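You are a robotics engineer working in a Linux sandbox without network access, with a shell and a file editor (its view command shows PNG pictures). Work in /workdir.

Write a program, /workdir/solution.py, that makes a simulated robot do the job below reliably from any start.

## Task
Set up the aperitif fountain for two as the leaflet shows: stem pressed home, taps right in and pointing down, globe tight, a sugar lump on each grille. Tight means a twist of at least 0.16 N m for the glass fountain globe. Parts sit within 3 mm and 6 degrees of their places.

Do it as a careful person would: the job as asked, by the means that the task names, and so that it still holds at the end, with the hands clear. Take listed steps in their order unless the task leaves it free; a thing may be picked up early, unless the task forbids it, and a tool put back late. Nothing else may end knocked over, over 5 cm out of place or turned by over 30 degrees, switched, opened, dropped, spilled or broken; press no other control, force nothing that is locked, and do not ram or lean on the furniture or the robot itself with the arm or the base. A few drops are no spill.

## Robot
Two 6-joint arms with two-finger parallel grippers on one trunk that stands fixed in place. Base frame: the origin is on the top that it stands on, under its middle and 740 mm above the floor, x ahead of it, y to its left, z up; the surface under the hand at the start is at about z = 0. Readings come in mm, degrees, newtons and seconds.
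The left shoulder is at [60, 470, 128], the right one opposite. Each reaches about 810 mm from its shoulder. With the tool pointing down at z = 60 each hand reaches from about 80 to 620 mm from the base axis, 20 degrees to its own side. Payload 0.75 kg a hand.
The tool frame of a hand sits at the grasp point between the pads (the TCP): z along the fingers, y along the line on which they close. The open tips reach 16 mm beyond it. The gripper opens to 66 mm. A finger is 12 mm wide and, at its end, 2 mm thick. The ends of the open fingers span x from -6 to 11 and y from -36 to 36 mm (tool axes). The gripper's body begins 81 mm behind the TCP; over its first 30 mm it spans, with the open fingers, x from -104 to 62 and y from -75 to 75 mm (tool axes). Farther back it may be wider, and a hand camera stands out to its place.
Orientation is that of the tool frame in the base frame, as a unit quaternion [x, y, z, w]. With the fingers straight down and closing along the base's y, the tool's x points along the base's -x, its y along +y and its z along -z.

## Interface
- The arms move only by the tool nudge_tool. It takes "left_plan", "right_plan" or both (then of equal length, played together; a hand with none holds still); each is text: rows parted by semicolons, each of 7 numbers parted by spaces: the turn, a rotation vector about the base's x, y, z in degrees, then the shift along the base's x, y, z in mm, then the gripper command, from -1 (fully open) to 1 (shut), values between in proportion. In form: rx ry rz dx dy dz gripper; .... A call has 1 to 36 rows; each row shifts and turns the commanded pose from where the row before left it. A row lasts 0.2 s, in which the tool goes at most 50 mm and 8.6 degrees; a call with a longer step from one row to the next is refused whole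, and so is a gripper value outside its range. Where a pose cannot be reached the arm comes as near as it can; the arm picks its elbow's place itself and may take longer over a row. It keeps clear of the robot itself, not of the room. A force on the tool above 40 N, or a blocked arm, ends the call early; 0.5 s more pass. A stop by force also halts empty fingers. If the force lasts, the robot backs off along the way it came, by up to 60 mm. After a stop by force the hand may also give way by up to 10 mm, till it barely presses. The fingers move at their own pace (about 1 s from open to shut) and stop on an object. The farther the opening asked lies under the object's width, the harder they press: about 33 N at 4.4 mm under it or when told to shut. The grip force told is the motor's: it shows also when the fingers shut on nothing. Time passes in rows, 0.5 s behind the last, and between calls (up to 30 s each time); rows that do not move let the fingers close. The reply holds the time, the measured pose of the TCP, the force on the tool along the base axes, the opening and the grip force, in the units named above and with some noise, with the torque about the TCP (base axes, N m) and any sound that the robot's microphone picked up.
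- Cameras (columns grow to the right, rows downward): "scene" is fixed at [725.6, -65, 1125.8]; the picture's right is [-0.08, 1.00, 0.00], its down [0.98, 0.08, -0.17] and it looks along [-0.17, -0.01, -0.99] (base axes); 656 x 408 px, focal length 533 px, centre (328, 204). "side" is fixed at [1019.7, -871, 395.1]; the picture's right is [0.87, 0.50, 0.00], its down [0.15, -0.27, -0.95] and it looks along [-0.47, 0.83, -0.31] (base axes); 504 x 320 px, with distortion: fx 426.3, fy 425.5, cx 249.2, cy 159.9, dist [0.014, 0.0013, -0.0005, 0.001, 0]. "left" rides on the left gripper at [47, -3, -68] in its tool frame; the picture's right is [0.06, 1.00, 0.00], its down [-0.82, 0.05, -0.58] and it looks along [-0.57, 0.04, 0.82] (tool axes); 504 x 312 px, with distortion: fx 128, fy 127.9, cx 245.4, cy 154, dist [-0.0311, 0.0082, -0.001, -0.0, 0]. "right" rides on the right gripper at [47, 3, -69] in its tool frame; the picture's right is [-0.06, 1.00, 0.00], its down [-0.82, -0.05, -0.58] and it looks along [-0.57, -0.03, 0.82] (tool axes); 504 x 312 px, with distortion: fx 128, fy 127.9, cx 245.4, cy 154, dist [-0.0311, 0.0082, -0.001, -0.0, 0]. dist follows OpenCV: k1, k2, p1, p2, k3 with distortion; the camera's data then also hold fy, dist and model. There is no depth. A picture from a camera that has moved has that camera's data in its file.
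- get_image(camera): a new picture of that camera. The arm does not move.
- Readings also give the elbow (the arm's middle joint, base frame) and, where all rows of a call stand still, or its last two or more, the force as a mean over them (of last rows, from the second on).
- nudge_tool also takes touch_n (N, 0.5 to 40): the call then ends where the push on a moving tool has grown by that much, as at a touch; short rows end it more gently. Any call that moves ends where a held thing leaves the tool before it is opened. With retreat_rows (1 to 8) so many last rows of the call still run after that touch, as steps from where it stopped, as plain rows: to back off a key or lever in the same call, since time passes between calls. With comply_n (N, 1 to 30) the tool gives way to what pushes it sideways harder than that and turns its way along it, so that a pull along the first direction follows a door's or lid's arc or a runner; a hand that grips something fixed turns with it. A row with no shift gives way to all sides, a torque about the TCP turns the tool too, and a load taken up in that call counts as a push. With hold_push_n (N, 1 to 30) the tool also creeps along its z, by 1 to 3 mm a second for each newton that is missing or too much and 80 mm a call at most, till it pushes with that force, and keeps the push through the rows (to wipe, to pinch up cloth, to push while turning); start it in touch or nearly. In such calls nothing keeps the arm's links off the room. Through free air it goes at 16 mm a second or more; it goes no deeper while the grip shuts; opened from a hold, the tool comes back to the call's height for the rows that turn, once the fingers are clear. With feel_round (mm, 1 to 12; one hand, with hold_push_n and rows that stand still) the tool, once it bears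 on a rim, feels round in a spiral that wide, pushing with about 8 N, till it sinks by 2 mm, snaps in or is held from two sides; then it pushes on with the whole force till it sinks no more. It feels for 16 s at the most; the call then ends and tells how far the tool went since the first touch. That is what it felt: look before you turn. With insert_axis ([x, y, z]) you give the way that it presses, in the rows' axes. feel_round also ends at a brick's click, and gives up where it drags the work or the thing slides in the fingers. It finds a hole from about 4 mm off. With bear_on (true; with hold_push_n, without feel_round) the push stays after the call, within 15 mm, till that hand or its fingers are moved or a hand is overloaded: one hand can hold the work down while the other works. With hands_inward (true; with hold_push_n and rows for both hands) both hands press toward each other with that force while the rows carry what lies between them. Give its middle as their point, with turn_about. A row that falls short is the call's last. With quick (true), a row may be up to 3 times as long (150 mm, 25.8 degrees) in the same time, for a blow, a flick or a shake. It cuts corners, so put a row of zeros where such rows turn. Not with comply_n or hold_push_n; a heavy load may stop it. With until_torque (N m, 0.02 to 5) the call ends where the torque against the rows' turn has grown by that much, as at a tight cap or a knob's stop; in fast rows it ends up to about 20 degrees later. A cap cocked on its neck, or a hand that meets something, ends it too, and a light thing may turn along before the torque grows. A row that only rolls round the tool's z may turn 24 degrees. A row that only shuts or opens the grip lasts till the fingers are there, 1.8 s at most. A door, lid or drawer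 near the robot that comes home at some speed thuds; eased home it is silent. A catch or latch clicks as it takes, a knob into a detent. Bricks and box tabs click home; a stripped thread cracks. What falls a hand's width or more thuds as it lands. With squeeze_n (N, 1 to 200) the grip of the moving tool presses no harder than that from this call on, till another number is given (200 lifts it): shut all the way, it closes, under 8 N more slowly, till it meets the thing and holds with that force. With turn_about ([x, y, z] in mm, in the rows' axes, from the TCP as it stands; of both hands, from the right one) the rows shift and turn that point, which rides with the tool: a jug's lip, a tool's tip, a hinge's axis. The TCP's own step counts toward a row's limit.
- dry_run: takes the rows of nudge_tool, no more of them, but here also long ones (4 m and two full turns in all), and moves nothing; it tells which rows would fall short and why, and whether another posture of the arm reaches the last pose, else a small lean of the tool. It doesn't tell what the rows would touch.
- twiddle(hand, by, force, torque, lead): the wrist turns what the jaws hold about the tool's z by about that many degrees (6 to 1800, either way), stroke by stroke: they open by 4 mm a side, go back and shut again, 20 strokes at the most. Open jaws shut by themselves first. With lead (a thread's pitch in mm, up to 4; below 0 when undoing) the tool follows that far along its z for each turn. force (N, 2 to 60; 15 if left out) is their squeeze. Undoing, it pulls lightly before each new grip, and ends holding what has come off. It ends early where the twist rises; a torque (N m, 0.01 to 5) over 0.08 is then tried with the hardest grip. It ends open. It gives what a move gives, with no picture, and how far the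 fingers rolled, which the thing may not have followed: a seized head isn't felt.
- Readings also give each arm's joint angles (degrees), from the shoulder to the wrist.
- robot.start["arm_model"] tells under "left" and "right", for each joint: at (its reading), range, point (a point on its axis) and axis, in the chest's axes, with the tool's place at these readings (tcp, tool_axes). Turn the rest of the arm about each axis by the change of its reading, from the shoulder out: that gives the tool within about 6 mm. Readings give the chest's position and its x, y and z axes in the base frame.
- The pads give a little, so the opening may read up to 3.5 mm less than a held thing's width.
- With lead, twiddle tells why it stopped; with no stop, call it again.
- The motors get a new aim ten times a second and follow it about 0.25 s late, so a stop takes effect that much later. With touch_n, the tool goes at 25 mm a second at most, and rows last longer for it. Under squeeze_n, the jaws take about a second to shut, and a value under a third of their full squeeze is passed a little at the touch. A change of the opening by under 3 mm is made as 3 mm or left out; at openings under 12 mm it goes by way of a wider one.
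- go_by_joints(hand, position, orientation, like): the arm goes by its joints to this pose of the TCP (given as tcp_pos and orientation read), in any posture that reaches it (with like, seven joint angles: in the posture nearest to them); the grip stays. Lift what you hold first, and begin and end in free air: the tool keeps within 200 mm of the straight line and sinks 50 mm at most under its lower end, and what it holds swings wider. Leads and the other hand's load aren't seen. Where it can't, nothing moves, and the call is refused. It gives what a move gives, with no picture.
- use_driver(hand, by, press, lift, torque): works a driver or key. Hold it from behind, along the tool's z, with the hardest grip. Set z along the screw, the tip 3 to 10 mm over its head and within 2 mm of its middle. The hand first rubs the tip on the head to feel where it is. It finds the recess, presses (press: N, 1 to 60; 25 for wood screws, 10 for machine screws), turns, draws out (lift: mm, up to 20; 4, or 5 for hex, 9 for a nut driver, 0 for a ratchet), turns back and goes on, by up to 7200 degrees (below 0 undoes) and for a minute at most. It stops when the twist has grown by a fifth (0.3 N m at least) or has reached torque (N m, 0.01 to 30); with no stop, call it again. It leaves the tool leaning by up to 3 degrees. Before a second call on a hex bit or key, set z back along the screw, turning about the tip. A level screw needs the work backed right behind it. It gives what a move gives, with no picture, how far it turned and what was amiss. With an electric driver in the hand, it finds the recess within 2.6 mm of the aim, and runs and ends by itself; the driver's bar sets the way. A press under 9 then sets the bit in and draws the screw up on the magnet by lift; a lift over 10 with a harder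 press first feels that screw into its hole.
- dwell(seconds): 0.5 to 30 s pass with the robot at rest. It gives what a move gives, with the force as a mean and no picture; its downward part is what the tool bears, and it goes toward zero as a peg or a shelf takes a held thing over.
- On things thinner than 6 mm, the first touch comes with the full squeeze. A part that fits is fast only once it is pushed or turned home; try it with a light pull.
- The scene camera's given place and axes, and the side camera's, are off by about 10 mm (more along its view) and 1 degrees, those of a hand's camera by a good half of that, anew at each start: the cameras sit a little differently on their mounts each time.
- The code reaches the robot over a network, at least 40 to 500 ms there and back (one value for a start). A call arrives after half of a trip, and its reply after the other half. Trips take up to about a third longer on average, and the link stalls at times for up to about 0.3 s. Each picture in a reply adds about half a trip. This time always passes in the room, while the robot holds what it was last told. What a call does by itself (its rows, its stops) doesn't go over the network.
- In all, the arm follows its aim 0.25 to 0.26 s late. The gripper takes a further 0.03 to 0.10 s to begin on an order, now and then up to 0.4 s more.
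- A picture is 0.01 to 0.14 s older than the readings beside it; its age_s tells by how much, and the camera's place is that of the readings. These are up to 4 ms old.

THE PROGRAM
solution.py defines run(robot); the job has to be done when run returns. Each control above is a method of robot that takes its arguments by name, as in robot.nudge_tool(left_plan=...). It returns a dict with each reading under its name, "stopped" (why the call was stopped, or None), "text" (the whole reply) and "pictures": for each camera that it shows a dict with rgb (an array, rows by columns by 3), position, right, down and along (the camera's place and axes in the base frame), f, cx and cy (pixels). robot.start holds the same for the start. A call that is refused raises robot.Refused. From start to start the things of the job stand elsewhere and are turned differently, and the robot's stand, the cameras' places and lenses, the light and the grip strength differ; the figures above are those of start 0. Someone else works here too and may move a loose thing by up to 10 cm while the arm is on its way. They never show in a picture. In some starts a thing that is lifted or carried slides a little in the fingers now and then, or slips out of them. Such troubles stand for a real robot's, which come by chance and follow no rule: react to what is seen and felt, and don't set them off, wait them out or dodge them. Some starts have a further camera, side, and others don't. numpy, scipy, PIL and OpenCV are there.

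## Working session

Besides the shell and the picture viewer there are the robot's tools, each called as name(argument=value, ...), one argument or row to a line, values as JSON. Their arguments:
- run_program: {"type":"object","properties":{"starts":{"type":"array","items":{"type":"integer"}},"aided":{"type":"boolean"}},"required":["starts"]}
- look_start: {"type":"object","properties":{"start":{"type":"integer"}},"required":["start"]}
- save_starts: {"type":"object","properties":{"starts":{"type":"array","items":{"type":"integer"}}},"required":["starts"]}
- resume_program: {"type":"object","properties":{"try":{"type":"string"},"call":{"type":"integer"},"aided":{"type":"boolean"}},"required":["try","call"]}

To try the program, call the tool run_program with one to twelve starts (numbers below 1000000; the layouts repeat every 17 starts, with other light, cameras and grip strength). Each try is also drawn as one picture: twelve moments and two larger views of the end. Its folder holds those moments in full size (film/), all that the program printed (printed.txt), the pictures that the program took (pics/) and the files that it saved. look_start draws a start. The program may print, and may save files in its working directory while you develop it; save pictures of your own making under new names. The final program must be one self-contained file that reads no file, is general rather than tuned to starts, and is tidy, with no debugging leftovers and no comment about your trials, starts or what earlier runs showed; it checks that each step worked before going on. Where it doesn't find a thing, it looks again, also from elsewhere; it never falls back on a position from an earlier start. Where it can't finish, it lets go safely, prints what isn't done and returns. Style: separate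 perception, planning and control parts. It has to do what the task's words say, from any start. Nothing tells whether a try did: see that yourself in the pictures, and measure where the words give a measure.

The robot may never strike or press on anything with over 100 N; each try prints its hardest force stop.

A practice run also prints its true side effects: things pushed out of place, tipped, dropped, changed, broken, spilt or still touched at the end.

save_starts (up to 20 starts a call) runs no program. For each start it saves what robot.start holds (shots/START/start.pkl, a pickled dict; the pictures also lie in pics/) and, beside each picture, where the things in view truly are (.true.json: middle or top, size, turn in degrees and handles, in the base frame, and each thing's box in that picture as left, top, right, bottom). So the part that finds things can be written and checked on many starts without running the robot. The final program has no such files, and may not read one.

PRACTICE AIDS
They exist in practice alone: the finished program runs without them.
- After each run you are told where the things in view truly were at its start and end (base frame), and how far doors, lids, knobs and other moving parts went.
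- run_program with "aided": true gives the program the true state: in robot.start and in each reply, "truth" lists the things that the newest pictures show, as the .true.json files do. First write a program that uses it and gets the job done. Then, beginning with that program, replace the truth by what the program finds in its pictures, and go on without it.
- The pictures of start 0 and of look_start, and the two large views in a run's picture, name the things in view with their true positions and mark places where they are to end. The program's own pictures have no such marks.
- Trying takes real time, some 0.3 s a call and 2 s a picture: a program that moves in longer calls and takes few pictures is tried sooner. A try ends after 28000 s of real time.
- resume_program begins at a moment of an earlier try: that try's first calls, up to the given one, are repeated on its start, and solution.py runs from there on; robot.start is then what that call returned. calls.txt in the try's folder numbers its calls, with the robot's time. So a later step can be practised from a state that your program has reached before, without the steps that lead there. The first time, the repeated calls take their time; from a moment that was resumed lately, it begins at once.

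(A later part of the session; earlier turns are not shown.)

```bash
cd /workdir && cat src/04_parts.py src/04_parts2.py
```

```text
def finger_shape(side):
    """One finger, with the origin on the tool's axis moved out by half of the opening."""
    def p(x, y, z):
        return np.array([x, side * y, z])

    shape, inner = Shape(1.0, shade=-1), -side * Y
    shape.edge(p(-2.4, 0, 16), p(-27.8, 7, -55), inner, -X)
    shape.edge(p(7.4, 2.1, 16), p(18.4, 25.7, -38), X, Z - inner)
    shape.edge(p(-2.4, 0, 16), p(7.4, 0, 16), inner, Z)
    shape.edge(p(-19.5, 7.7, -65), p(-19.5, 7.7, -78), inner, -X)
    shape.edge(p(0.7, 1.9, -3.3), p(-18.3, 7.3, -55.4), inner, inner)
    shape.edge(p(15.9, 7.3, -55.4), p(-18.3, 7.3, -55.4), inner, inner)
    spokes = np.array([[np.cos(a), 0, np.sin(a)] for a in np.linspace(-60, 20, 12) * RAD])
    bulge = p(16.1, 26.7, -49) + 10.27 * spokes
    for a, b, spoke in zip(bulge, bulge[1:], spokes):
        shape.edge(a, b, spoke, -inner)
    blade = [p(-2.4, 0, 16), p(7.4, 0, 16), p(-2.4, 2.1, 16), p(7.4, 2.1, 16),
             p(17.5, 5.4, -38), p(18.4, 25.7, -38), p(-27.8, 7, -55), p(-24, 26.7, -55), p(16, 7, -55)]
    root = [p(x, y, z) for y in (7.7, 26.7) for x, z in ((22, -41), (26.4, -49), (20, -81), (-19.5, -81), (-19.5, -50))]
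    return shape.solid(blade).solid(root).finish()


FINGERS = {side: finger_shape(side) for side in (1, -1)}

EYE, GAZE = np.array([47, 0, -68]), unit([-0.57, 0, 0.82])    # about where the camera sits and looks, in tool axes

# Balls that cover the gripper and one finger (y from the pad outward): x, y, z, radius, margin.
GRIPPER_BALLS = np.array([[0, y, -92, 20, 7] for y in (-62, -37, -12, 12, 37, 62)] + [
    [-82, 0, -104, 28, 7], [-50, 0, -112, 22, 7], [52, 0, -76, 14, 6], [35, 0, -88, 11, 6],
    [0, 0, -125, 32, 8], [0, 0, -160, 30, 8], [0, 0, -200, 36, 10]], float)
FINGER_BALLS = np.array([
    [-0.4, 1.2, 14, 2, 0.8], [5.4, 1.2, 14, 2, 0.8], [-1, 2, 10, 3, 0.8], [5, 2, 10, 3, 0.8],
    [-2, 3.2, 5, 4, 0.8], [5.5, 3.2, 5, 4, 0.8], [-4, 5.8, -3, 5.2, 1], [6, 5.8, -3, 5.2, 1],
    [-6, 9.5, -15, 7.5, 1.5], [6.5, 9.5, -15, 7.5, 1.5], [-9, 13.5, -30, 10, 2], [7, 13.5, -30, 10, 2],
    [-16, 17, -49, 12, 3], [0, 17, -49, 12, 3], [15, 17, -49, 12, 3], [-9, 17, -69, 13, 3], [9, 17, -69, 13, 3]])


def gripper_balls(gap):
    fingers = [(FINGER_BALLS + [0, gap / 2, 0, 0, 0]) * [1, side, 1, 1, 1] for side in (1, -1)]
    return np.vstack([GRIPPER_BALLS, *fingers])


def arm_balls(arm, joints, at_tool):
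    """Centres, radii and margins of balls that cover an arm, and of those given in its tool's axes."""
    links = arm.links(joints)
    upper = np.outer(np.linspace(0.3, 1, 6), Z * arm.upper)
    fore = np.outer(np.linspace(0.15, 0.87, 7), Z * arm.fore)
    centres = [apply(links[1], upper), apply(links[2], fore), apply(links[-1], at_tool[:, :3])]
    return (np.concatenate(centres, -2), np.concatenate([[45] * 6, [34] * 7, at_tool[:, 3]]),
            np.concatenate([[15] * 13, at_tool[:, 4]]))


class Balls:
    """Balls in the room, which can be in the way like a shape."""

    def __init__(self, centres, radii):
        self.centres, self.radii = centres, radii
        self.middle = centres.mean(0)
        self.radius = (norm(centres - self.middle) + radii).max()

    def clearance(self, points):
        return (cdist(points, self.centres) - self.radii).min(1)

    def hides(self, eye, points, slack=0.0):
        rays, centres = points - eye, self.centres - eye
        reach, lengths = rays @ centres.T, (rays * rays).sum(1)[:, None]
        share = np.clip(reach / lengths, 0, 1)
        return ((centres * centres).sum(1) - 2 * share * reach + share ** 2 * lengths < (self.radii - slack) ** 2).any(1)


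class Kind:
    """A kind of thing: its shape, how it can lie, where it can be pinched, and its symmetry."""

    def __init__(self, name, shape, least_match=0.45, ups=(), pinches=(), alike=(np.eye(4),)):
        self.name, self.shape, self.least_match = name, shape.finish(), least_match
        self.ups = ups              # its own directions that may point up when it lies about
        self.pinches = pinches      # middle, closing axis, width and cost
        self.alike = np.array(alike)
        points = shape.rims[:, 0]
        chosen = [points[0]]
        while len(chosen) < 40 and cdist(points, chosen).min(1).max() > 7:
            chosen.append(points[cdist(points, chosen).min(1).argmax()])
        self.balls = np.array([[*point, 3, 0] for point in chosen])


def rounded(length, width, radii):
    """A rectangle with round corners of one radius at +x and another at -x."""
    outline = []
    for quarter, corner in enumerate(rectangle(2, 2)):
        radius, angles = radii[int(corner[0] < 0)], (quarter + np.linspace(0, 1, 7)) * np.pi / 2
        outline.extend(corner * [length / 2 - radius, width / 2 - radius] + radius * np.stack([np.cos(angles), np.sin(angles)], 1))
    return np.array(outline)


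SLAB, SOCKET_TOP, RING_X, BOARD_TOP = 19.5, 38.0, 70.0, 8.0
HEAD_END, HEAD_TOP, TAP_HEIGHT, BARREL_X = 22.0, 155.8, 144.0, 48.0


def plinth_shape():
    shape = Shape(2.0).prism(rounded(250, 120, (45, 29)), 0, SLAB).box(33.8, 27.4, SLAB, SOCKET_TOP)
    shape.mouth(rectangle(21, 15), shift(Z * SOCKET_TOP))
    for side in (1, -1):
        shape.turned([(0, SLAB), (28.8, SLAB), (28.1, 24.4), (0, 24.4)], shift(X * side * RING_X))
        shape.mouth(circle(25.1, 40), shift([side * RING_X, 0, 24.4]))
    return shape


def board_shape(side):
    """The board on the left (side 1) or right (side -1) with the holders on it."""
    shape = Shape(3.0).box(290, 270, 0, BOARD_TOP).box(9.5, 19.6, BOARD_TOP, 29, shift([-36.7 * side, -25, 0]))
    for x in (20, 90):
        shape.turned([(11, BOARD_TOP), (11, 22), (0, 22)], shift([x * side, -25, 0]))
    if side > 0:
        return shape.box(34, 28, BOARD_TOP, 21.5, shift([-30, 70, 0]))
    return shape.turned([(26, BOARD_TOP), (26, 13.7), (0, 13.7)], shift(65 * Y))


def leaflet_shape():
    """The leaning card, from the middle of its lower edge; x points out of its face."""
    shape = Shape(8.0).box(4, 420, 0, 297, turn(Y, -27) @ shift(-2 * X))
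    return shape.solid([(x, y, z) for y in (-210, 210) for x, z in ((-5, 0), (-140, 262), (-195, 0))], opaque=False)


def stem_shape():
    shape = Shape(1.5).box(20, 13.4, 2, 18.2).box(2 * HEAD_END, 24.8, 132.2, HEAD_TOP)
    shape.turned([(0, 18.2), (17, 18.2), (17, 22.4), (7.5, 30.3), (8, 40), (12.4, 55.2), (7.15, 86.6),
                  (7.25, 100), (7.05, 117.5), (12, 132.2)]).turned([(5, HEAD_TOP), (5, 167), (0, 167)])
    for side in (1, -1):
        shape.mouth(rectangle(11.7, 11.7), frame([side * HEAD_END, 0, TAP_HEIGHT], side * X, Z))
    return shape


def glass_shape():
    profile = [(0, 0), (24, 0), (24, 4), (9.4, 14.8), (20.3, 30), (25.8, 61), (25.9, 82), (0, 82)]
    return Shape(1.5, faint=3).turned(profile, opaque=False)


def grille_shape():
    return Shape(1.5).turned([(0, 0), (20, 0), (20, 7), (29.2, 7), (29.2, 10)]).tube(27.8, 29.2, 10, 16)


def tap_shape():
    """From the face of its collar, with x along the pipe."""
    pipe, barrel = frame(np.zeros(3), X, Y), shift(X * BARREL_X)
    shape = Shape(1.0).box(10, 10, -17.3, 0, pipe).turned([(0, 0), (8.8, 0), (8.8, 2.2), (5.65, 2.2), (5.65, 39)], pipe)
    shape.turned([(0, -20.7), (3, -20.7), (4.7, -8.7), (10, -8.7), (10, 12.3), (0, 12.3)], barrel)
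    return shape.mouth(circle(6, 16), barrel @ shift(12.3 * Z))


def key_shape():
    shape = Shape(1.0).box(27.4, 4.6, 21, 29.5)
    return shape.turned([(0, 0), (2.7, 0), (4, 2), (4, 15.5), (8, 15.5), (8, 17), (7, 17), (7, 30), (0, 30)])


def globe_shape():
    shape = Shape(2.0, faint=4).turned([(0, 0), (19, 0), (19, 14), (0, 14)])
    shape.turned([(19, 14), (34.8, 22.7), (46.3, 36.2), (50, 51.8), (46.3, 67.5), (37, 78.7), (28, 86)], opaque=False)
    return shape.turned([(0, 86), (28, 86), (28, 104), (0, 104)]).mouth(circle(23.3, 40), shift(104 * Z))


def leaning(angle):
    return turn(Y, angle)[:3, 2]


def around(middle, axis, first, width, cost, angles):
    """Pinches across a round piece, with the closing axis turned from the first by some angles."""
    return [(middle, apply(turn(axis, angle), first), width, cost) for angle in angles]


HALF_TURN, ROUND = turn(Z, [0, 180]), turn(Z, np.arange(0, 360, 15))

PLINTH = Kind("plinth", plinth_shape(), pinches=[(32 * Z, X, 33.8, 0), (32 * Z, Y, 27.4, 0)])
BOARDS = {"left": Kind("left board", board_shape(1)), "right": Kind("right board", board_shape(-1))}
LEAFLET = Kind("leaflet", leaflet_shape())
STEM = Kind("stem", stem_shape(), 0.35, [Y, X, Z], alike=HALF_TURN,
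            pinches=around(101 * Z, Z, X, 14.4, 0, range(0, 180, 15)) + [(144 * Z, X, 44, 0.7), (144 * Z, Y, 24.8, 0.7)])
GLASS = Kind("glass", glass_shape(), 0.35, [Z, leaning(15), X], [(69 * Z, Y, 51.7, 0)], ROUND)
GRILLE = Kind("grille", grille_shape(), 0.42, [Z, leaning(17)], [(12 * Z, Y, 58.4, 0)], ROUND)
LUMP = Kind("sugar lump", Shape(1.5).box(27, 18, -5.8, 5.8), 0.45, [Z, Y, X], [(3.5 * Z, Y, 18, 0), (3.5 * Z, X, 27, 0.2)],
            turn([0 * Z, X, Y, Z], 180))
TAP = Kind("tap", tap_shape(), 0.35, [Z, leaning(15), Y, -Y, -Z],
           around(23 * X, X, Y, 11.3, 0.2, range(0, 180, 15)) + around([BARREL_X, 0, 1.5], Z, Y, 20, 0, range(-45, 46, 15)))
KEY = Kind("key", key_shape(), 0.33, [Z, [0.3, 1, 0], [-0.3, 1, 0], Y, -Z], alike=HALF_TURN,
           pinches=around(24 * Z, Z, Y, 14, 0, (-15, 0, 15)) + [(25.2 * Z, X, 27.4, 0.3)])
GLOBE = Kind("globe", globe_shape(), 0.42, [Z, leaning(55), leaning(103), leaning(113)], [(96 * Z, Y, 56, 0)], ROUND)
FLAT = (PLINTH, *BOARDS.values())


@dataclasses.dataclass
class Fit:
    """How a kind of part is handled and goes into its seat."""
    way: np.ndarray     # out of the seat, in the part's axes
    tip: np.ndarray     # the point that goes in first
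    depth: float        # how far it goes in
    probe: float        # the push with which it seeks the mouth, in N
    force: float        # the most push with which it goes home, in N
    squeeze: float      # in N
    weight: float       # in N


FITS = {STEM: Fit(Z, 2 * Z, 16, 6, 28, 200, 1.5),
        GLASS: Fit(Z, 0 * Z, 5, 2, 2, 18, 0.8),
        GRILLE: Fit(Z, 0 * Z, 7, 0, 0, 15, 0.3),
        LUMP: Fit(Z, -5.8 * Z, 6, 0, 0, 8, 0),
        TAP: Fit(X, -17.3 * X, 17.3, 4, 10, 200, 0.4),
        KEY: Fit(Z, 0 * Z, 15.5, 4, 14, 200, 0.1),
        GLOBE: Fit(Z, 0 * Z, 11, 3, 3, 25, 2),
        PLINTH: Fit(Z, 0 * Z, 0, 0, 0, 200, 0)}


@dataclasses.dataclass(eq=False)
class Seat:
    """A place for a part on the thing that takes it."""
    host: "Body"
    local: np.ndarray

    def pose(self):
        return self.host.pose() @ self.local


# The leaflet's steps in their order: the part, the kind of thing that takes it, and its places on each of those.
STEPS = ((STEM, PLINTH, [shift(20.3 * Z)]),
         (GLASS, PLINTH, [shift([side * RING_X, 0, SLAB]) for side in (1, -1)]),
         (GRILLE, GLASS, [shift(75 * Z)]),
         (LUMP, GRILLE, [shift(15.8 * Z)]),
         (TAP, STEM, HALF_TURN @ shift([HEAD_END, 0, TAP_HEIGHT])),
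         (KEY, TAP, [shift([BARREL_X, 0, -3.2])]),
         (GLOBE, STEM, [shift(HEAD_TOP * Z)]))
```

```bash
cd /workdir && cat src/05_picture.py src/06_belief.py src/07_search.py
```

```text
# ======================================================================================
# Perception
# ======================================================================================

SIDES = ("left", "right")
OTHER = dict(zip(SIDES, SIDES[::-1]))


def read_tcp(reply, side):
    pose = shift(reply[side + "_tcp_pos"])
    pose[:3, :3] = Rotation.from_quat(reply[side + "_orientation"]).as_matrix()
    return pose


def camera_pose(data):
    return frame(data["position"], data["along"], data["right"])


class Picture:
    """One picture with its lens, and the edges in it."""

    ORIENTATIONS = 8

    def __init__(self, camera, data):
        self.camera = camera
        self.rgb = np.asarray(data["rgb"], np.float32)
        self.size = np.array(self.rgb.shape[1::-1])
        self.focal = np.array([data["f"], data.get("fy", data["f"])])
        self.centre = np.array([data["cx"], data["cy"]]) - 0.5
        self.lens = np.asarray(data.get("dist", np.zeros(5)), float)
        self.pose = camera_pose(data)
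        self.smooth = cv2.GaussianBlur(self.rgb, (0, 0), 0.6)
        self._responses = {}

    def pixels(self, points):
        """Where points given in the camera's axes appear; far outside for those behind it."""
        depth = np.maximum(points[..., 2], 1e-3)
        x, y = np.clip(points[..., 0] / depth, -4, 4), np.clip(points[..., 1] / depth, -4, 4)
        k1, k2, p1, p2, _ = self.lens
        r2 = x * x + y * y
        bent = 1 + r2 * (k1 + k2 * r2)
        u = x * bent + 2 * p1 * x * y + p2 * (r2 + 2 * x * x)
        v = y * bent + 2 * p2 * x * y + p1 * (r2 + 2 * y * y)
        return np.stack([u, v], -1) * self.focal + self.centre

    def project(self, points):
        return self.pixels(apply(inverse(self.pose), points))

    def rays(self, pixels):
        """The directions, in outer axes, in which pixels look."""
        pixels = np.asarray(pixels, float)
        flat = (pixels - self.centre) / self.focal
        ones = np.ones(flat.shape[:-1] + (1,))
        for _ in range(6):
            flat = flat + 0.9 * (pixels - self.pixels(np.concatenate([flat, ones], -1))) / self.focal
        return unit(np.concatenate([flat, ones], -1)) @ self.pose[:3, :3].T

    def on_plane(self, pixels, z):
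        rays = self.rays(pixels)
        return place(self.pose) + rays * ((z - self.pose[2, 3]) / np.minimum(rays[..., 2:], -1e-3))

    def inside(self, pixels, margin=3):
        return np.all((pixels > margin) & (pixels < self.size - 1 - margin), -1)

    def sample(self, image, pixels):
        """An image's values at pixels of any shape."""
        flat = pixels.reshape(-1, 2).astype(np.float32)
        grid = np.resize(flat, (len(flat) // 512 + 1, 512, 2))
        values = cv2.remap(image, grid, None, cv2.INTER_LINEAR, borderMode=cv2.BORDER_REPLICATE)
        return values.reshape(-1, *image.shape[2:])[:len(flat)].reshape(pixels.shape[:-1] + image.shape[2:])

    def edges_across(self, pixels, normals, shades, reach, count=4):
        """The strongest edges across each pixel: their offsets along its normal, and their strengths.

        Where shade is 1 only edges count that get darker along the normal, where -1 brighter.
        """
        steps = np.arange(-reach - 1, reach + 1.01, 0.5)
        sideways = np.stack([-normals[:, 1], normals[:, 0]], 1)
        line = pixels[:, None] + steps[:, None] * normals[:, None]
        before, middle, after = (self.sample(self.smooth, line + s * sideways[:, None]) for s in (-1, 0, 1))
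        profile = (before + middle + after) / 3
        change = profile[:, 2:] - profile[:, :-2]
        slope = np.where(change.sum(2) * shades[:, None] > 0, 0, norm(change))
        askew = norm(after - before)[:, 1:-1] / 2
        left, peak, right = slope[:, :-2], slope[:, 1:-1], slope[:, 2:]
        strength = np.where((peak >= left) & (peak > right), peak - 1.2 * askew[:, 1:-1], 0)
        offsets = steps[2:-2] + 0.25 * (right - left) / np.maximum(2 * peak - left - right, 1e-3)
        best = np.argsort(-strength, 1)[:, :count]
        return np.take_along_axis(offsets, best, 1), np.maximum(np.take_along_axis(strength, best, 1), 0)

    def tints(self):
        """Two maps that do not depend on brightness: warmth (wood 1, board -1, grey 0) and greenness."""
        rgb = cv2.GaussianBlur(self.rgb, (0, 0), 0.8) + 1
        shares = (rgb / rgb.sum(2, keepdims=True))[::2, ::2].reshape(-1, 3)
        redness, lit = shares[:, 0] - shares[:, 2], rgb[::2, ::2].max(2).ravel() > 70
        wood, blue = (np.median(np.vstack([shares[lit & chosen], [usual] * 60]), 0) for chosen, usual in (
            (redness > 0.13, (0.45, 0.33, 0.22)), (redness < -0.09, (0.24, 0.34, 0.42))))
        mix = rgb @ np.linalg.inv([wood, blue, unit(np.cross(blue, wood))])
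        total = np.maximum(mix[..., 0] + mix[..., 1], 1)
        return ((mix[..., 0] - mix[..., 1]) / total).astype(np.float32), (mix[..., 2] / total).astype(np.float32)

    def standout(self):
        """How surely each pixel shows something other than table or board, from 0 to 1."""
        warmth, green = self.tints
        return cv2.GaussianBlur(np.clip(np.maximum((0.8 - np.abs(warmth)) / 0.4, (green - 0.006) / 0.012), 0, 1), (0, 0), 1)

    def response(self, spread):
        """For each orientation and pixel, how sure it is that such an edge lies within spread of it."""
        if spread not in self._responses:
            if spread == 0:
                dx, dy = (cv2.Sobel(self.smooth, cv2.CV_32F, *order, scale=0.125) for order in ((1, 0), (0, 1)))
                angles = np.arange(self.ORIENTATIONS) * np.pi / self.ORIENTATIONS
                slopes = np.stack([norm(dx * np.cos(a) + dy * np.sin(a)) for a in angles]).astype(np.float32)
                clear = np.maximum(slopes - 1.5 * np.roll(slopes, self.ORIENTATIONS // 2, 0) - 1.5, 0)
                maps = clear / (clear + 6)
            else:
                disc = cv2.getStructuringElement(cv2.MORPH_ELLIPSE, (2 * spread + 1,) * 2)
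                maps = np.stack([cv2.GaussianBlur(cv2.dilate(m, disc), (0, 0), 0.6 * spread) for m in self.response(0)])
            maps[:, [0, -1]] = maps[:, :, [0, -1]] = maps.mean()
            self._responses[spread] = maps
        return self._responses[spread]

    def respond(self, pixels, normals, spread):
        """The response at pixels to edges with those normals."""
        bins = np.round(heading(normals) / 180 * self.ORIENTATIONS).astype(int) % self.ORIENTATIONS
        u, v = np.moveaxis(np.clip(pixels + 0.5, 0, self.size - 1).astype(int), -1, 0)
        return self.response(spread)[bins, v, u]


class Edges:
    """The edges that a body should show in a picture, and those found near them."""

    def __init__(self, picture, shape, pose, blockers=(), spacing=2.0):
        eye = place(picture.pose)
        self.picture = picture
        local, tangents, outward = shape.outline(apply(inverse(pose), eye))
        points, tangents, outward = apply(pose, local), tangents @ pose[:3, :3].T, outward @ pose[:3, :3].T
        tangents *= np.where((np.cross(points - eye, tangents) * outward).sum(1) < 0, -1, 1)[:, None]
        pixels = picture.project(points)
        runs = (picture.project(points + 0.1 * tangents) - pixels) / 0.1
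        lengths = norm(runs) * shape.step
        keep = picture.inside(pixels) & (np.cumsum(np.minimum(lengths / spacing, 1)) % 1 < lengths / spacing)
        for other, at in blockers:
            middle = apply(at, other.middle) - eye
            rays = points - eye
            nearest = rays * np.clip(rays @ middle / (rays * rays).sum(1), 0, 1)[:, None]
            test = keep & (norm(nearest - middle) < other.radius)
            keep[test] = ~other.hides(apply(inverse(at), eye), apply(inverse(at), points[test]), slack=0.1)
        self.local, self.pixels, self.contours = local[keep], pixels[keep], outward[keep].any(1)
        self.normals = unit(runs[keep] @ [[0, 1], [-1, 0]])
        self.shades = shape.shade * self.contours
        self.count, self.faint = keep.sum(), shape.faint

    def search(self, reach):
        self.offsets, self.strengths = self.picture.edges_across(self.pixels, self.normals, self.shades, reach)
        return self

    def across(self, points):
        return ((self.picture.project(points) - self.pixels) * self.normals).sum(-1)

    def rows(self, pose):
        """How far each edge moves across itself, in pixels, with the body's motion."""
        points = apply(pose, self.local)
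        probes = self.across(points + 0.05 * np.eye(4, 3)[:, None])
        pull = (probes[:3] - probes[3]).T / 0.05
        return np.hstack([pull, np.cross(points, pull)])

    def measure(self, pose, width):
        """Residuals in pixels, their weights, and their change with the body's motion."""
        misses = self.offsets - self.across(apply(pose, self.local))[:, None]
        trust = self.strengths ** 2 / (self.strengths ** 2 + self.faint ** 2)
        merit = trust * np.sqrt(self.strengths) * np.exp(-0.5 * (misses / width) ** 2)
        rows, best = np.arange(self.count), merit.argmax(1)
        residuals = misses[rows, best]
        weights = trust[rows, best] / (1 + (residuals / width) ** 2) ** 2 * np.where(self.contours, 1, 0.6)
        return residuals, weights, self.rows(pose)

    def match(self, pose):
        """The share of the edges that are found where the pose puts them."""
        return self.measure(pose, 1.2)[1].sum() / np.where(self.contours, 1, 0.6).sum()


class Belief:
    """The joint uncertainty of everything that is estimated: an extended Kalman filter."""

    SIZE = 180

    def __init__(self):
        self.error = np.zeros(self.SIZE)
        self.covariance = np.zeros((self.SIZE, self.SIZE))
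        self.members = []

    def claim(self, member, sigma):
        first = self.members[-1].slot.stop if self.members else 0
        self.members.append(member)
        member.slot = slice(first, first + len(sigma))
        self.forget(member.slot, np.diag(np.square(sigma)))

    def forget(self, slot, covariance):
        self.covariance[slot], self.covariance[:, slot] = 0, 0
        self.covariance[slot, slot] = covariance

    def propose(self, link, information, pull):
        """Tries the error that best explains a measured motion; link takes errors to that motion."""
        cross = self.covariance @ link.T
        gain = np.linalg.inv(np.eye(len(link)) + information @ link @ cross)
        self.error = cross @ gain @ (pull + information @ link @ self.error)

    def accept(self, link, information):
        cross = self.covariance @ link.T
        self.covariance -= cross @ np.linalg.solve(np.eye(len(link)) + information @ link @ cross, information) @ cross.T
        self.covariance = (self.covariance + self.covariance.T) / 2
        for member in self.members:
            member.absorb(self.error[member.slot])
        self.discard()

    def discard(self):
        self.error = np.zeros(self.SIZE)


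class Frame:
    """A pose that is estimated, relative to a parent or to the room."""

    def __init__(self, belief, local, sigma, parent=None):
        self.belief, self.local, self.parent = belief, local, parent
        belief.claim(self, sigma)

    def absorb(self, error):
        self.local = nudged(self.local, error) if error.any() else self.local

    def pose(self):
        error = self.belief.error[self.slot]
        local = nudged(self.local, error) if error.any() else self.local
        return self.parent.pose() @ local if self.parent else local

    def motion(self):
        """The motion of space with which it moves for each error of the belief, as columns."""
        if not self.parent:
            columns, outer = np.zeros((6, self.belief.SIZE)), np.eye(4)
        else:
            columns, outer = self.parent.motion(), self.parent.pose()
        columns[:, self.slot] += carried(outer) @ twists(self.local)
        return columns

    def _spread(self, sigma, axes):
        """The covariance of steps of that size in some axes, which are given in the room."""
        if axes is None:
            return np.diag(np.square(sigma))
        inner = inverse(self.parent.pose()) @ axes if self.parent else axes
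        steps = np.linalg.solve(twists(self.local), carried(inner) @ twists(np.eye(4))) * sigma
        return steps @ steps.T

    def reset(self, parent, pose, sigma, axes=None):
        """Puts it at a pose in the room, from now on carried by that parent."""
        self.parent = parent
        self.local = inverse(parent.pose()) @ pose if parent else pose
        self.belief.forget(self.slot, self._spread(sigma, axes))

    def loosen(self, sigma, axes=None):
        self.belief.covariance[self.slot, self.slot] += self._spread(sigma, axes)

    def doubt(self, other, point):
        """How uncertain the place of a point on it is, seen from another frame."""
        link = self.motion() - other.motion()
        link = link[:3] + np.cross(link[3:].T, point).T
        return np.sqrt(np.trace(link @ self.belief.covariance @ link.T))


class Linkage:
    """The true place of an arm's end: each joint is read with an offset, and the arm stands shifted."""

    def __init__(self, belief, arm):
        self.belief, self.arm = belief, arm
        self.values = np.zeros(9)
        self.joints, self.rest = np.zeros(6), np.eye(4)
        belief.claim(self, [0.7, 0.7, 0.7, 3, 3, 3, 9, 9, 5])

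    @property
    def offsets(self):
        return (self.values + self.belief.error[self.slot])[:6]

    @property
    def stand(self):
        return shift((self.values + self.belief.error[self.slot])[6:])

    def absorb(self, error):
        self.values = self.values + error

    def read(self, joints, tcp):
        self.joints, self.rest = joints, inverse(self.arm.tcp(joints)) @ tcp

    def pose(self):
        return self.stand @ self.arm.tcp(self.joints + self.offsets) @ self.rest

    def motion(self):
        columns = np.zeros((6, self.belief.SIZE))
        columns[:, self.slot] = np.hstack([carried(self.stand) @ self.arm.joint_twists(self.joints + self.offsets),
                                           np.eye(6)[:, :3]])
        return columns


class Tool(Frame):
    """The true TCP. It wanders a little about the end of its linkage as the arm moves."""

    WANDER = np.array([0.9, 0.9, 0.9, 0.2, 0.2, 0.2])
    OPEN = 66.0

    def __init__(self, belief, arm):
        super().__init__(belief, np.eye(4), self.WANDER, Linkage(belief, arm))
        self.gap = self.OPEN

    def read(self, joints, tcp, gap):
        kept = np.exp(-np.abs(joints - self.parent.joints).sum() / 60)
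        self.local = nudged(np.eye(4), kept * difference(self.local, np.eye(4)))
        self.belief.covariance[self.slot] *= kept
        self.belief.covariance[:, self.slot] *= kept
        self.loosen(self.WANDER * np.sqrt(1 - kept ** 2))
        self.parent.read(joints, tcp)
        self.gap = gap

    def fingers(self):
        return [(shape, self.pose() @ shift(Y * side * self.gap / 2)) for side, shape in FINGERS.items()]


class Body(Frame):
    """A thing in the room."""

    def __init__(self, belief, kind, pose, sigma):
        super().__init__(belief, pose, sigma)
        self.kind, self.shape = kind, kind.shape
        self.known = True       # false while it has to be looked for
        self.match = None       # the share of its edges that the last picture showed where expected
        self.inspected = False  # whether it has been seen from close by since it was last moved
        self.seat = None

    def middle(self):
        return apply(self.pose(), self.shape.middle)

    def seen(self):
        return (self.match or 0) > self.kind.least_match


def edge_information(residuals, weights, rows, contours, most=40, noise=0.45, swelling=0.3):
    """What edges tell about a motion, as information matrix and pull.

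    Edges next to each other share their errors, so no more than some of them count; and the
    whole contour may look swollen or shrunk by blur.
    """
    weights = weights * min(1, most / max(weights.sum(), 1e-6)) / noise ** 2
    rows = np.column_stack([rows, contours])
    information, pull = rows.T @ (rows * weights[:, None]), rows.T @ (weights * residuals)
    share = information[:-1, -1] / (information[-1, -1] + swelling ** -2)
    return information[:-1, :-1] - np.outer(share, information[-1, :-1]), pull[:-1] - share * pull[-1]


def cross_entropy(score, size, spreads, count=300):
    """The best point of a score over standard normal variables, sought with ever sharper responses."""
    random = np.random.default_rng(0)
    mean, covariance = np.zeros(size), np.eye(size) * 1.5
    for spread in spreads:
        samples = random.multivariate_normal(mean, covariance, count)
        samples[0] = mean
        elite = samples[np.argsort(-score(samples, spread))[:count // 12]]
        mean, covariance = elite.mean(0), np.cov(elite.T) * 1.3 + np.eye(size) * 2e-4
    return mean


def sight(body, camera, picture, blockers):
    """Fits a body's edges in a picture and lets the belief learn from it if they match.

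    Gives the share of the edges that match, or None if too little of the body is in view.
    """
    belief = body.belief
    picture.pose = camera.pose()
    edges = Edges(picture, body.shape, body.pose(), blockers)
    if edges.count < 14:
        return None
    link = body.motion() - camera.motion()
    values, vectors = np.linalg.eigh(link @ belief.covariance @ link.T)
    root = vectors * np.sqrt(np.maximum(values, 1e-14))
    blur = np.sqrt(np.mean(np.square(edges.rows(body.pose()) @ root).sum(1)))
    if blur > 1.6:
        centre = shift(body.middle())
        steps = np.linalg.solve(twists(centre), root)
        thinned = slice(None, None, 1 + edges.count // 120)
        points, normals = apply(inverse(centre) @ body.pose(), edges.local[thinned]), edges.normals[thinned]

        def score(samples, spread):
            pixels = picture.pixels(apply(inverse(picture.pose) @ nudged(centre, samples @ steps.T), points))
            return picture.respond(pixels, normals, spread).mean(1) - 0.003 * np.square(samples).sum(1)

        best = cross_entropy(score, 6, [s for s in (6, 6, 4, 4, 2, 2, 1, 1) if s < 1.3 * blur])
        belief.error = belief.covariance @ link.T @ np.linalg.lstsq(root.T, best, rcond=None)[0]
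    for reach, width in ((5, 2.2), (3, 1.2), (2, 0.8))[int(blur < 0.8):]:
        picture.pose = camera.pose()
        edges = Edges(picture, body.shape, body.pose(), blockers)
        if edges.count < 10:
            belief.discard()
            return None
        edges.search(reach)
        for _ in range(2):
            information, pull = edge_information(*edges.measure(body.pose(), width), edges.contours)
            belief.propose(link, information, pull)
            picture.pose = camera.pose()
    match = edges.match(body.pose())
    surprise = norm(np.linalg.lstsq(root, link @ belief.error, rcond=None)[0])
    if match > body.kind.least_match and surprise < 6.5:
        belief.accept(link, information)
    else:
        belief.discard()
        match = min(match, body.kind.least_match)
    picture.pose = camera.pose()
    return match


def lying_poses(kind, step):
    """Ways in which a thing can lie with its middle over the origin, on the plane z = 0."""
    poses = []
    for up in kind.ups:
        upright = inverse(frame(np.zeros(3), up, X if abs(unit(up)[0]) < 0.7 else Z)) @ shift(-kind.shape.middle)
        upright = shift(-Z * apply(upright, kind.shape.hull)[:, 2].min()) @ upright
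        same = angle_between(kind.alike[:, :3, :3] @ up, up) < 1
        poses.extend(turn(Z, np.arange(0, 360 / same.sum(), step if same.sum() < 5 else 360)) @ upright)
    return poses


def fitness(edges, pixels, spread):
    """How well edges at those pixels agree with the picture's edges and with what stands out in it."""
    picture, rim = edges.picture, edges.contours
    inner, outer = (picture.sample(picture.standout, pixels[..., rim, :] + s * edges.normals[rim]) for s in (-1.5, 2))
    return picture.respond(pixels, edges.normals, spread).mean(-1) + (inner - outer).sum(-1) / max(rim.sum(), 1)


def polish(kind, pose, views):
    """Fits a pose to the edges in several views: pairs of a picture and what may hide things in it.

    Gives the pose, its covariance, the share of edges that match, and a score to compare fits by.
    """
    middle, first = shift(kind.shape.middle), pose
    prior = np.diag(np.array([6, 6, 5, 14, 14, 14.0]) ** -2)
    for reach, width in ((6, 3), (4, 2), (3, 1.2), (2, 0.8)):
        seen = [Edges(picture, kind.shape, pose, blockers) for picture, blockers in views]
        seen = [edges.search(reach) for edges in seen if edges.count > 5]
        for _ in range(2):
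            information, pull = prior.copy(), -prior @ difference(pose @ middle, first @ middle)
            for edges in seen:
                residuals, weights, rows = edges.measure(pose, width)
                more = edge_information(residuals, weights, rows @ twists(pose @ middle), edges.contours)
                information, pull = information + more[0], pull + more[1]
            pose = nudged(pose @ middle, np.linalg.solve(information, pull)) @ inverse(middle)
    if not seen:
        return pose, np.linalg.inv(information), 0, 0
    shares = unit([edges.count for edges in seen]) ** 2
    match = shares @ [edges.match(pose) for edges in seen]
    score = shares @ [fitness(edges, edges.picture.project(apply(pose, edges.local)), 0) for edges in seen]
    return pose, np.linalg.inv(information), match, match + score / 2


def search_pose(kind, spot, views, reach=9):
    """The best fit of a thing that lies near a spot on what bears it."""
    steps = np.arange(-reach, reach + 1, 3)
    shifts = spot + np.array(list(itertools.product(steps, steps, (-3, 3, 9))))
    guesses = []
    for pose in lying_poses(kind, 8 if kind.shape.radius > 60 else 15):
        scores = np.zeros(len(shifts))
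        for picture, blockers in views:
            edges = Edges(picture, kind.shape, shift(spot) @ pose, blockers, spacing=3)
            if edges.count > 5:
                scores += fitness(edges, picture.project(apply(pose, edges.local) + shifts[:, None]), 1)
        guesses.append((scores.max(), shift(shifts[scores.argmax()]) @ pose))
    chosen = []
    for _, pose in sorted(guesses, key=lambda guess: -guess[0]):
        if len(chosen) < 8 and all(distance(pose @ kind.alike, other)[1].min() > 20 for other in chosen):
            chosen.append(pose)
    return max((polish(kind, pose, views) for pose in chosen), key=lambda fit: fit[3])
```

```bash
cd /workdir && cat src/08_room.py src/09_space.py src/10_grasp.py
```

```text
class Room:
    """What is known of the hands, the cameras and the things on the table."""

    def __init__(self, start):
        self.belief = Belief()
        self.tools = {side: Tool(self.belief, Arm(start, side)) for side in SIDES}
        self.cameras = {"scene": Frame(self.belief, camera_pose(start["pictures"]["scene"]), [10, 10, 16, 1, 1, 1])}
        self.mounts = {side: inverse(read_tcp(start, side)) @ camera_pose(start["pictures"][side]) for side in SIDES}
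        for side, tool in self.tools.items():
            self.cameras[side] = Frame(self.belief, self.mounts[side], [6, 6, 6, 0.5, 0.5, 0.5], tool)
        self.jaws = Body(self.belief, Kind("finger", FINGERS[1]), np.eye(4), np.zeros(6))
        self.bodies, self.clutter = [], []
        self.read(start)

    def read(self, reply):
        for side, tool in self.tools.items():
            joints, tcp = np.delete(reply[side + "_joint angles"], 2), read_tcp(reply, side)
            finer = tool.parent.arm.nearest(tcp, joints)
            if np.abs(finer - joints).max() < 0.25:
                joints = (joints + finer) / 2
            tool.read(joints, tcp, reply[side + "_finger_gap"])

    def read_camera(self, camera, data):
        """A hand's picture tells where that hand has crept to since the last readings."""
        if camera in SIDES:
            linkage = self.tools[camera].parent
            linkage.read(linkage.joints, camera_pose(data) @ inverse(self.mounts[camera]))

    def add(self, kind, pose, sigma):
        self.bodies.append(Body(self.belief, kind, pose, sigma))
        return self.bodies[-1]

    def arm_as_balls(self, side, at_tool):
        linkage = self.tools[side].parent
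        centres, radii, _ = arm_balls(linkage.arm, linkage.joints + linkage.offsets, at_tool)
        return Balls(apply(linkage.stand, centres), radii), np.eye(4)

    def blockers(self, camera, but=None):
        """All that may hide something from a camera."""
        found = [(body.shape, body.pose()) for body in self.bodies if body is not but and body.known]
        for side, tool in self.tools.items():
            found += tool.fingers() + ([] if side == camera else [self.arm_as_balls(side, GRIPPER_BALLS)])
        return found

    def calibrate_mount(self, picture):
        """Finds where a hand's camera sits, from the dark fingers in its picture."""
        tool, camera = self.tools[picture.camera], self.cameras[picture.camera]
        dark = 1 / (1 + np.exp((picture.rgb.max(2) - 85) / 10))
        for size, spreads in ((4, (8, 8, 5, 5, 3, 3, 2, 2)), (1.6, (3, 3, 2, 2))):
            picture.pose = camera.pose()
            seen = [(Edges(picture, shape, pose, spacing=5), pose) for shape, pose in tool.fingers()]
            points = np.vstack([apply(pose, edges.local[edges.contours]) for edges, pose in seen])
            normals = np.vstack([edges.normals[edges.contours] for edges, _ in seen])

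            def score(samples, spread):
                pixels = picture.project(points - size * samples[:, None])
                blurred = cv2.GaussianBlur(dark, (0, 0), spread)
                inner, outer = (picture.sample(blurred, pixels + normals * spread * s) for s in (-1.2, 1.2))
                return (inner - outer).mean(1)

            camera.reset(tool, shift(size * cross_entropy(score, 3, spreads)) @ picture.pose, [1.5] * 3 + [0.45] * 3)
        matches = []
        for shape, pose in tool.fingers() * 2:
            self.jaws.shape = shape
            self.jaws.reset(tool, pose, [0.15] * 3 + [0.1] * 3)
            matches.append(sight(self.jaws, camera, picture, []) or 0)
        return min(matches[2:]) > self.jaws.kind.least_match

    def see(self, picture, bodies=None):
        """Learns from a picture, beginning with the largest things in it."""
        camera = self.cameras[picture.camera]
        picture.pose = camera.pose()

        def looming(body):
            return body.shape.radius / norm(body.middle() - place(picture.pose))

        bodies = [body for body in bodies or self.bodies if body.known and body.kind is not LEAFLET]
        for body in sorted(bodies, key=lambda b: (b.kind not in FLAT, -looming(b))):
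            body.match = None
            if looming(body) * picture.focal[0] > 6:
                body.match = sight(body, camera, picture, self.blockers(picture.camera, body))

    def ground(self, point):
        """The height of the board or the table under a point."""
        boards = [body for body in self.bodies if body.kind in BOARDS.values()]
        return BOARD_TOP * any(np.all(np.abs(apply(inverse(b.pose()), point)[:2]) < (145, 135)) for b in boards)


# ======================================================================================
# Planning
# ======================================================================================

class Space:
    """Where one arm is free to go, as the room is believed to be now. Joint angles are the true ones."""

    def __init__(self, room, side, ignored=(), alone=False):
        self.side, self.tool = side, room.tools[side]
        self.arm = copy.copy(self.tool.parent.arm)
        self.arm.shoulder = apply(self.tool.parent.stand, self.arm.shoulder)
        self.joints = self.tool.parent.joints + self.tool.parent.offsets
        self.load = np.zeros((0, 5))
        self.obstacles = list(room.clutter)
        for body in room.bodies:
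            if body.parent is self.tool:
                self.carry(body.kind, body.local)
            elif body not in ignored and body.known:
                self.obstacles.append((body.shape, body.pose()))
        if not alone:
            self.obstacles.append(room.arm_as_balls(OTHER[side], gripper_balls(room.tools[OTHER[side]].gap)))

    def carry(self, kind, pose_in_tool):
        self.load = np.column_stack([apply(pose_in_tool, kind.balls[:, :3]), kind.balls[:, 3:]])

    def postures(self, poses):
        """The joint angles for tool poses, well away from limits and singularities; else NaN."""
        joints = self.arm.solve(poses)[0]
        good = np.all((joints > self.arm.limits[:, 0] + 9) & (joints < self.arm.limits[:, 1] - 9), -1)
        return np.where((good & (joints[..., 2] > 31) & (joints[..., 4] > 17))[..., None], joints, np.nan)

    @staticmethod
    def strain(joints):
        """A cost that grows toward a stretched elbow, a straight wrist and the ends of the rolls."""
        def under(value, comfortable, span):
            return np.square(np.maximum(comfortable - value, 0) / span)

        rolls = under(-np.abs(joints[..., 3]), -110, 50) + under(-np.abs(joints[..., 5]), -140, 30)
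        return np.nan_to_num(under(joints[..., 2], 58, 20) + under(joints[..., 4], 38, 16) + rolls, nan=np.inf)

    def slack(self, joints, gap, loaded=False, most=40.0):
        """How much room the arm has beyond its margins, in each of many postures."""
        flat = np.reshape(joints, (-1, 6))
        result, reached = np.full(len(flat), -np.inf), np.flatnonzero(~np.isnan(flat[:, 0]))
        at_tool = np.vstack([gripper_balls(gap), self.load]) if loaded else gripper_balls(gap)
        for chunk in np.array_split(reached, 1 + len(reached) // 400) if len(reached) else ():
            centres, radii, margins = arm_balls(self.arm, flat[chunk], at_tool)
            keep_off = np.broadcast_to(radii + margins, centres.shape[:-1])
            free = np.minimum(centres[..., 2] - keep_off, most)
            for shape, pose in self.obstacles:
                near = norm(centres - apply(pose, shape.middle)) - shape.radius - keep_off < free
                if near.any():
                    room = shape.clearance(apply(inverse(pose), centres[near])) - keep_off[near]
                    free[near] = np.minimum(free[near], room)
            result[chunk] = free.min(1)
        return result.reshape(np.shape(joints)[:-1])

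    def _passable(self, starts, ends, gap, wanted):
        """Whether straight joint moves keep clear; wanted gives the slack needed for each TCP place."""
        count = int(np.clip(np.abs(ends - starts).max() / 2.5, 4, 45))
        path = starts + np.linspace(0, 1, count + 1)[1:, None, None] * (ends - starts)
        return np.all(self.slack(path, gap, True, 25) >= wanted(place(self.arm.tcp(path))), 0)

    def route(self, goal, gap):
        """Postures, straight between which the arm and its load get to the goal; None if there are none."""
        ends = np.array([self.joints, goal])
        places, slacks = place(self.arm.tcp(ends)), self.slack(ends, gap, True) - 2
        random = np.random.default_rng(0)
        for comfort, growth in ((22, 0.25), (9, 0.1)):
            def wanted(tcp):
                return np.minimum(comfort, (slacks + growth * norm(tcp[..., None, :] - places)).min(-1))

            if self._passable(ends[:1], ends[1:], gap, wanted)[0]:
                return [goal]
            for spread in (0.4, 1, 1.6):
                between = ends[0] + random.uniform(0, 1, (60, 1)) * (ends[1] - ends[0])
                vias = between + spread * random.normal([0, -14, 0, 0, 0, 0], [12, 12, 16, 18, 16, 18], (60, 6))
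                vias = self.postures(self.arm.tcp(vias))
                vias = vias[self.slack(vias, gap, True) > comfort]
                if not len(vias):
                    continue
                cost = norm((vias[:, None] - ends) * [2, 2, 1.5, 1, 1, 0.7])
                leaving, arriving = (np.flatnonzero(self._passable(end[None], vias, gap, wanted)) for end in ends)
                pairs = sorted(itertools.product(leaving, arriving),
                               key=lambda p: cost[p[0], 0] + cost[p[1], 1] + 1.5 * norm(vias[p[0]] - vias[p[1]]))
                for a, b in pairs[:12]:
                    if a == b or self._passable(vias[[a]], vias[[b]], gap, wanted)[0]:
                        return [vias[a], vias[b], goal]
        return None

    def views(self, point, reach, keep_off):
        """Postures in which the hand's camera sees a point from that far, and the directions it looks in."""
        tilts = [(0, 0)] + list(itertools.product((18, 34, 50, 66, 80), range(0, 360, 30)))
        turns = np.array([turn(Z, bearing) @ turn(Y, 180 - tilt) @ turn(Z, roll)
                          for tilt, bearing in tilts for roll in range(0, 360, 30)])
        aim = unit([-0.22, 0, 1])
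        joints = self.postures(shift(point) @ turns @ shift(-EYE - reach * aim))
        good = self.slack(joints, Tool.OPEN, True) > keep_off
        return joints[good], turns[good, :3, :3] @ aim


def plan_view(room, side, point, reach, earlier=(), keep_off=12, but=None):
    """The best posture to see a point from, and its line of sight, which differs from earlier ones."""
    space = Space(room, side)
    blockers = room.blockers(side, but)
    best = (np.inf, None, None)
    for more in range(0, 150, 30):
        if more / 25 > best[0]:
            break
        joints, sights = space.views(point, reach + more, keep_off)
        costs = space.strain(joints) + norm(joints - space.joints) / 200 + more / 25
        for line in earlier:
            costs += 6 * np.square(sights @ unit(line)) ** 2
        if not len(earlier):
            costs += angle_between(sights, -Z) / 25
        for i in np.argsort(costs)[:25]:
            eye, near = point - sights[i] * (reach + more), point - sights[i] * 22
            hidden = any(shape.hides(apply(inverse(at), eye), apply(inverse(at), near[None]))[0] for shape, at in blockers)
            best = min(best, (costs[i] + 5 * hidden, joints[i], sights[i]), key=lambda view: view[0])
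    return best[1:]


PAD_X = 2.0         # the middle of the pads along the tool's x
HOVER = 19.0        # how far before the mouth of its seat a carried part first stops
BACK_OFF = 38.0     # how far behind a grip the open hand begins and ends


def opening_for(width, taking=True):
    return min(width + (15 if taking else 8), Tool.OPEN)


@functools.cache
def grips(kind):
    """The ways to take a thing: TCP poses in its axes, the widths held, the pinches' middles, and costs."""
    turns = (turn(Z, [0, 180])[:, None] @ turn(Y, np.arange(0, 360, 10))).reshape(-1, 4, 4)
    found = []
    for (middle, axis, width, cost), depth in itertools.product(kind.pinches, (3, 7, 11)):
        poses = frame(middle, axis, Z if abs(axis[2]) < 0.7 else X) @ turn(X, 90) @ turns @ shift([-PAD_X, 0, -depth])
        for gap, back, needed in ((width + 3.5, 0, 0), *((opening_for(width), back, 1.5) for back in (0, 10, 22))):
            balls = gripper_balls(gap)
            room = kind.shape.clearance(apply(poses @ shift(-back * Z), balls[:, :3])) - balls[:, 3]
            poses = poses[np.all(room > needed + (balls[:, 4] > 2) * 3, 1)]
        found.extend((pose, width, middle, cost + (depth - 3) ** 2 / 130) for pose in poses)
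    return [np.array(column) for column in zip(*found)]


class Stop:
    """Tool poses at which a thing might be taken or left, each with the ways to and from it."""

    def __init__(self, space, poses, way, watched=None):
        """poses has a row for each grip; way is the thing's shift to or from there, watched a point to keep in view."""
        self.space, self.taking = space, watched is None
        self.joints = space.postures(np.stack([poses, poses @ shift(-BACK_OFF * Z), shift(way) @ poses]))
        self.costs = np.max(space.strain(self.joints) * np.array([1, 0.7, 0.7])[:, None, None], 0)
        if watched is not None:
            aside = angle_between(apply(inverse(poses), watched) - EYE, GAZE)
            self.costs += np.clip((aside - 36) / 10, 0, 1.5)

    def best(self, row, width):
        """The cost and the column of the best pose in a row that keeps clear of everything."""
        columns = np.flatnonzero(self.costs[row] < np.inf)
        there, behind, under_way = self.joints[:, row, columns]
        opened = self.space.slack(np.stack([there, (2 * there + behind) / 3, behind]), opening_for(width, self.taking)).min(0)
        slack = np.minimum(opened, self.space.slack(under_way, width))
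        costs = np.where(slack > 0, self.costs[row, columns] + np.square(np.maximum(7 - slack, 0) / 6), np.inf)
        return costs.min(), columns[costs.argmin()]


@dataclasses.dataclass
class Transfer:
    """How one hand takes a thing to a goal. The thing's axes are first changed to alike ones."""
    cost: float
    side: str = None
    alike: np.ndarray = None
    grip: np.ndarray = None     # the TCP in the thing's axes
    middle: np.ndarray = None   # the point between the pads, in the tool's axes
    width: float = None
    goal: np.ndarray = None


def plan_transfer(space, kind, pose, goals, way, lift=45 * Z, limit=np.inf):
    """The best way for one arm to take a thing from its pose to one of some goals, which it nears from way."""
    poses, widths, middles, costs = grips(kind)
    ends = (goals[:, None] @ kind.alike).reshape(-1, 4, 4)
    take = Stop(space, pose @ kind.alike @ poses[:, None], lift)
    leave = Stop(space, ends @ poses[:, None], way, apply(goals[0], FITS[kind].tip))
    least = costs + take.costs.min(1) + leave.costs.min(1)
    best = Transfer(limit)
    for row in np.argsort(least):
        if least[row] >= best.cost - 0.15:
            break
        taking, variant = take.best(row, widths[row])
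        if costs[row] + taking + leave.costs[row].min() < best.cost:
            leaving, end = leave.best(row, widths[row])
            if costs[row] + taking + leaving < best.cost:
                turned = kind.alike[end % len(kind.alike)]
                best = Transfer(costs[row] + taking + leaving, space.side, kind.alike[variant] @ inverse(turned),
                                turned @ poses[row], apply(inverse(poses[row]), middles[row]), widths[row],
                                goals[end // len(kind.alike)])
    return best


def plan_seating(room, part, seat):
    """The best transfer of a part to a seat, by either hand."""
    fit, best = FITS[part.kind], Transfer(np.inf)
    way = seat.pose()[:3, :3] @ fit.way * (fit.depth + HOVER)
    for side in SIDES:
        plan = plan_transfer(Space(room, side, [part], alone=True), part.kind, part.pose(), seat.pose()[None], way, limit=best.cost)
        best = plan if plan.side else best
    return best


def plan_plinth(room, plinth):
    """A transfer that slides the plinth to where the arms reach both of its ends well; None if it may stay."""
    spaces = [Space(room, side, [plinth], alone=True) for side in SIDES]
    shifts = np.array([(x, y, 0) for x in range(0, -130, -10) for y in range(-60, 61, 15)], float)
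    goals = shift(shifts) @ plinth.pose()
    slants = turn(Z, [90, -90])[:, None] @ turn(Y, 180 - 46) @ HALF_TURN
    tools = (HALF_TURN @ shift([RING_X, 0, 115]))[:, None] @ slants.reshape(-1, 4, 4)
    left, right = (np.minimum(space.strain(space.postures(goals[:, None, None] @ tools)).min(2), 4) for space in spaces)
    costs = (left + right[:, ::-1]).min(1) + np.where(shifts.any(1), 0.5 + norm(shifts) / 90, 0)
    outline = np.column_stack([rounded(250, 120, (45, 29)), np.full(28, 4)])
    rim = apply(plinth.pose(), np.vstack([along(a, b, 8) for a, b in zip(outline, np.roll(outline, 1, 0))]))

    def clearance(move):
        points = np.vstack([rim + move, rim + move + 14 * Z])
        return min(shape.clearance(apply(inverse(pose), points)).min() for shape, pose in spaces[0].obstacles)

    for i in np.argsort(costs):
        if not shifts[i].any():
            return None
        if all(clearance(move) > min(clearance(0) - 1, 18) for move in [shifts[i], *along(0 * Z, shifts[i], 15)]):
            plans = [plan_transfer(space, PLINTH, plinth.pose(), goals[[i]], 0 * Z, 0 * Z) for space in spaces]
            if any(plan.side for plan in plans):
                return min(plans, key=lambda plan: plan.cost)
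    return None


def plan_stroke(space, pose, choices, costs):
    """The longest turn, clockwise about the z of a pose, that one of some grips allows.

    Gives that grip as it is at the beginning, and the angle.
    """
    step, count = 6, 60
    turned = turn(Z, -step * np.arange(count)) @ choices[:, None]
    joints = space.postures(pose @ turned)
    good = space.strain(joints) < 1.3
    good[good] = space.slack(joints[good], Tool.OPEN) > 5
    onward = good & np.roll(good, -1, 1) & (np.abs(np.roll(joints, -1, 1) - joints).max(2) < 3 * step)
    runs = np.cumprod([np.roll(onward, -i, 1) for i in range(20)], 0)
    strains = np.minimum(space.strain(joints), 9)
    merit = sum(run * (1 - 0.4 * np.roll(strains, -i, 1)) for i, run in enumerate(runs)) - 8 * costs[:, None]
    row, first = np.unravel_index(merit.argmax(), merit.shape)
    return turned[row, first], step * runs[:, row, first].sum()
```

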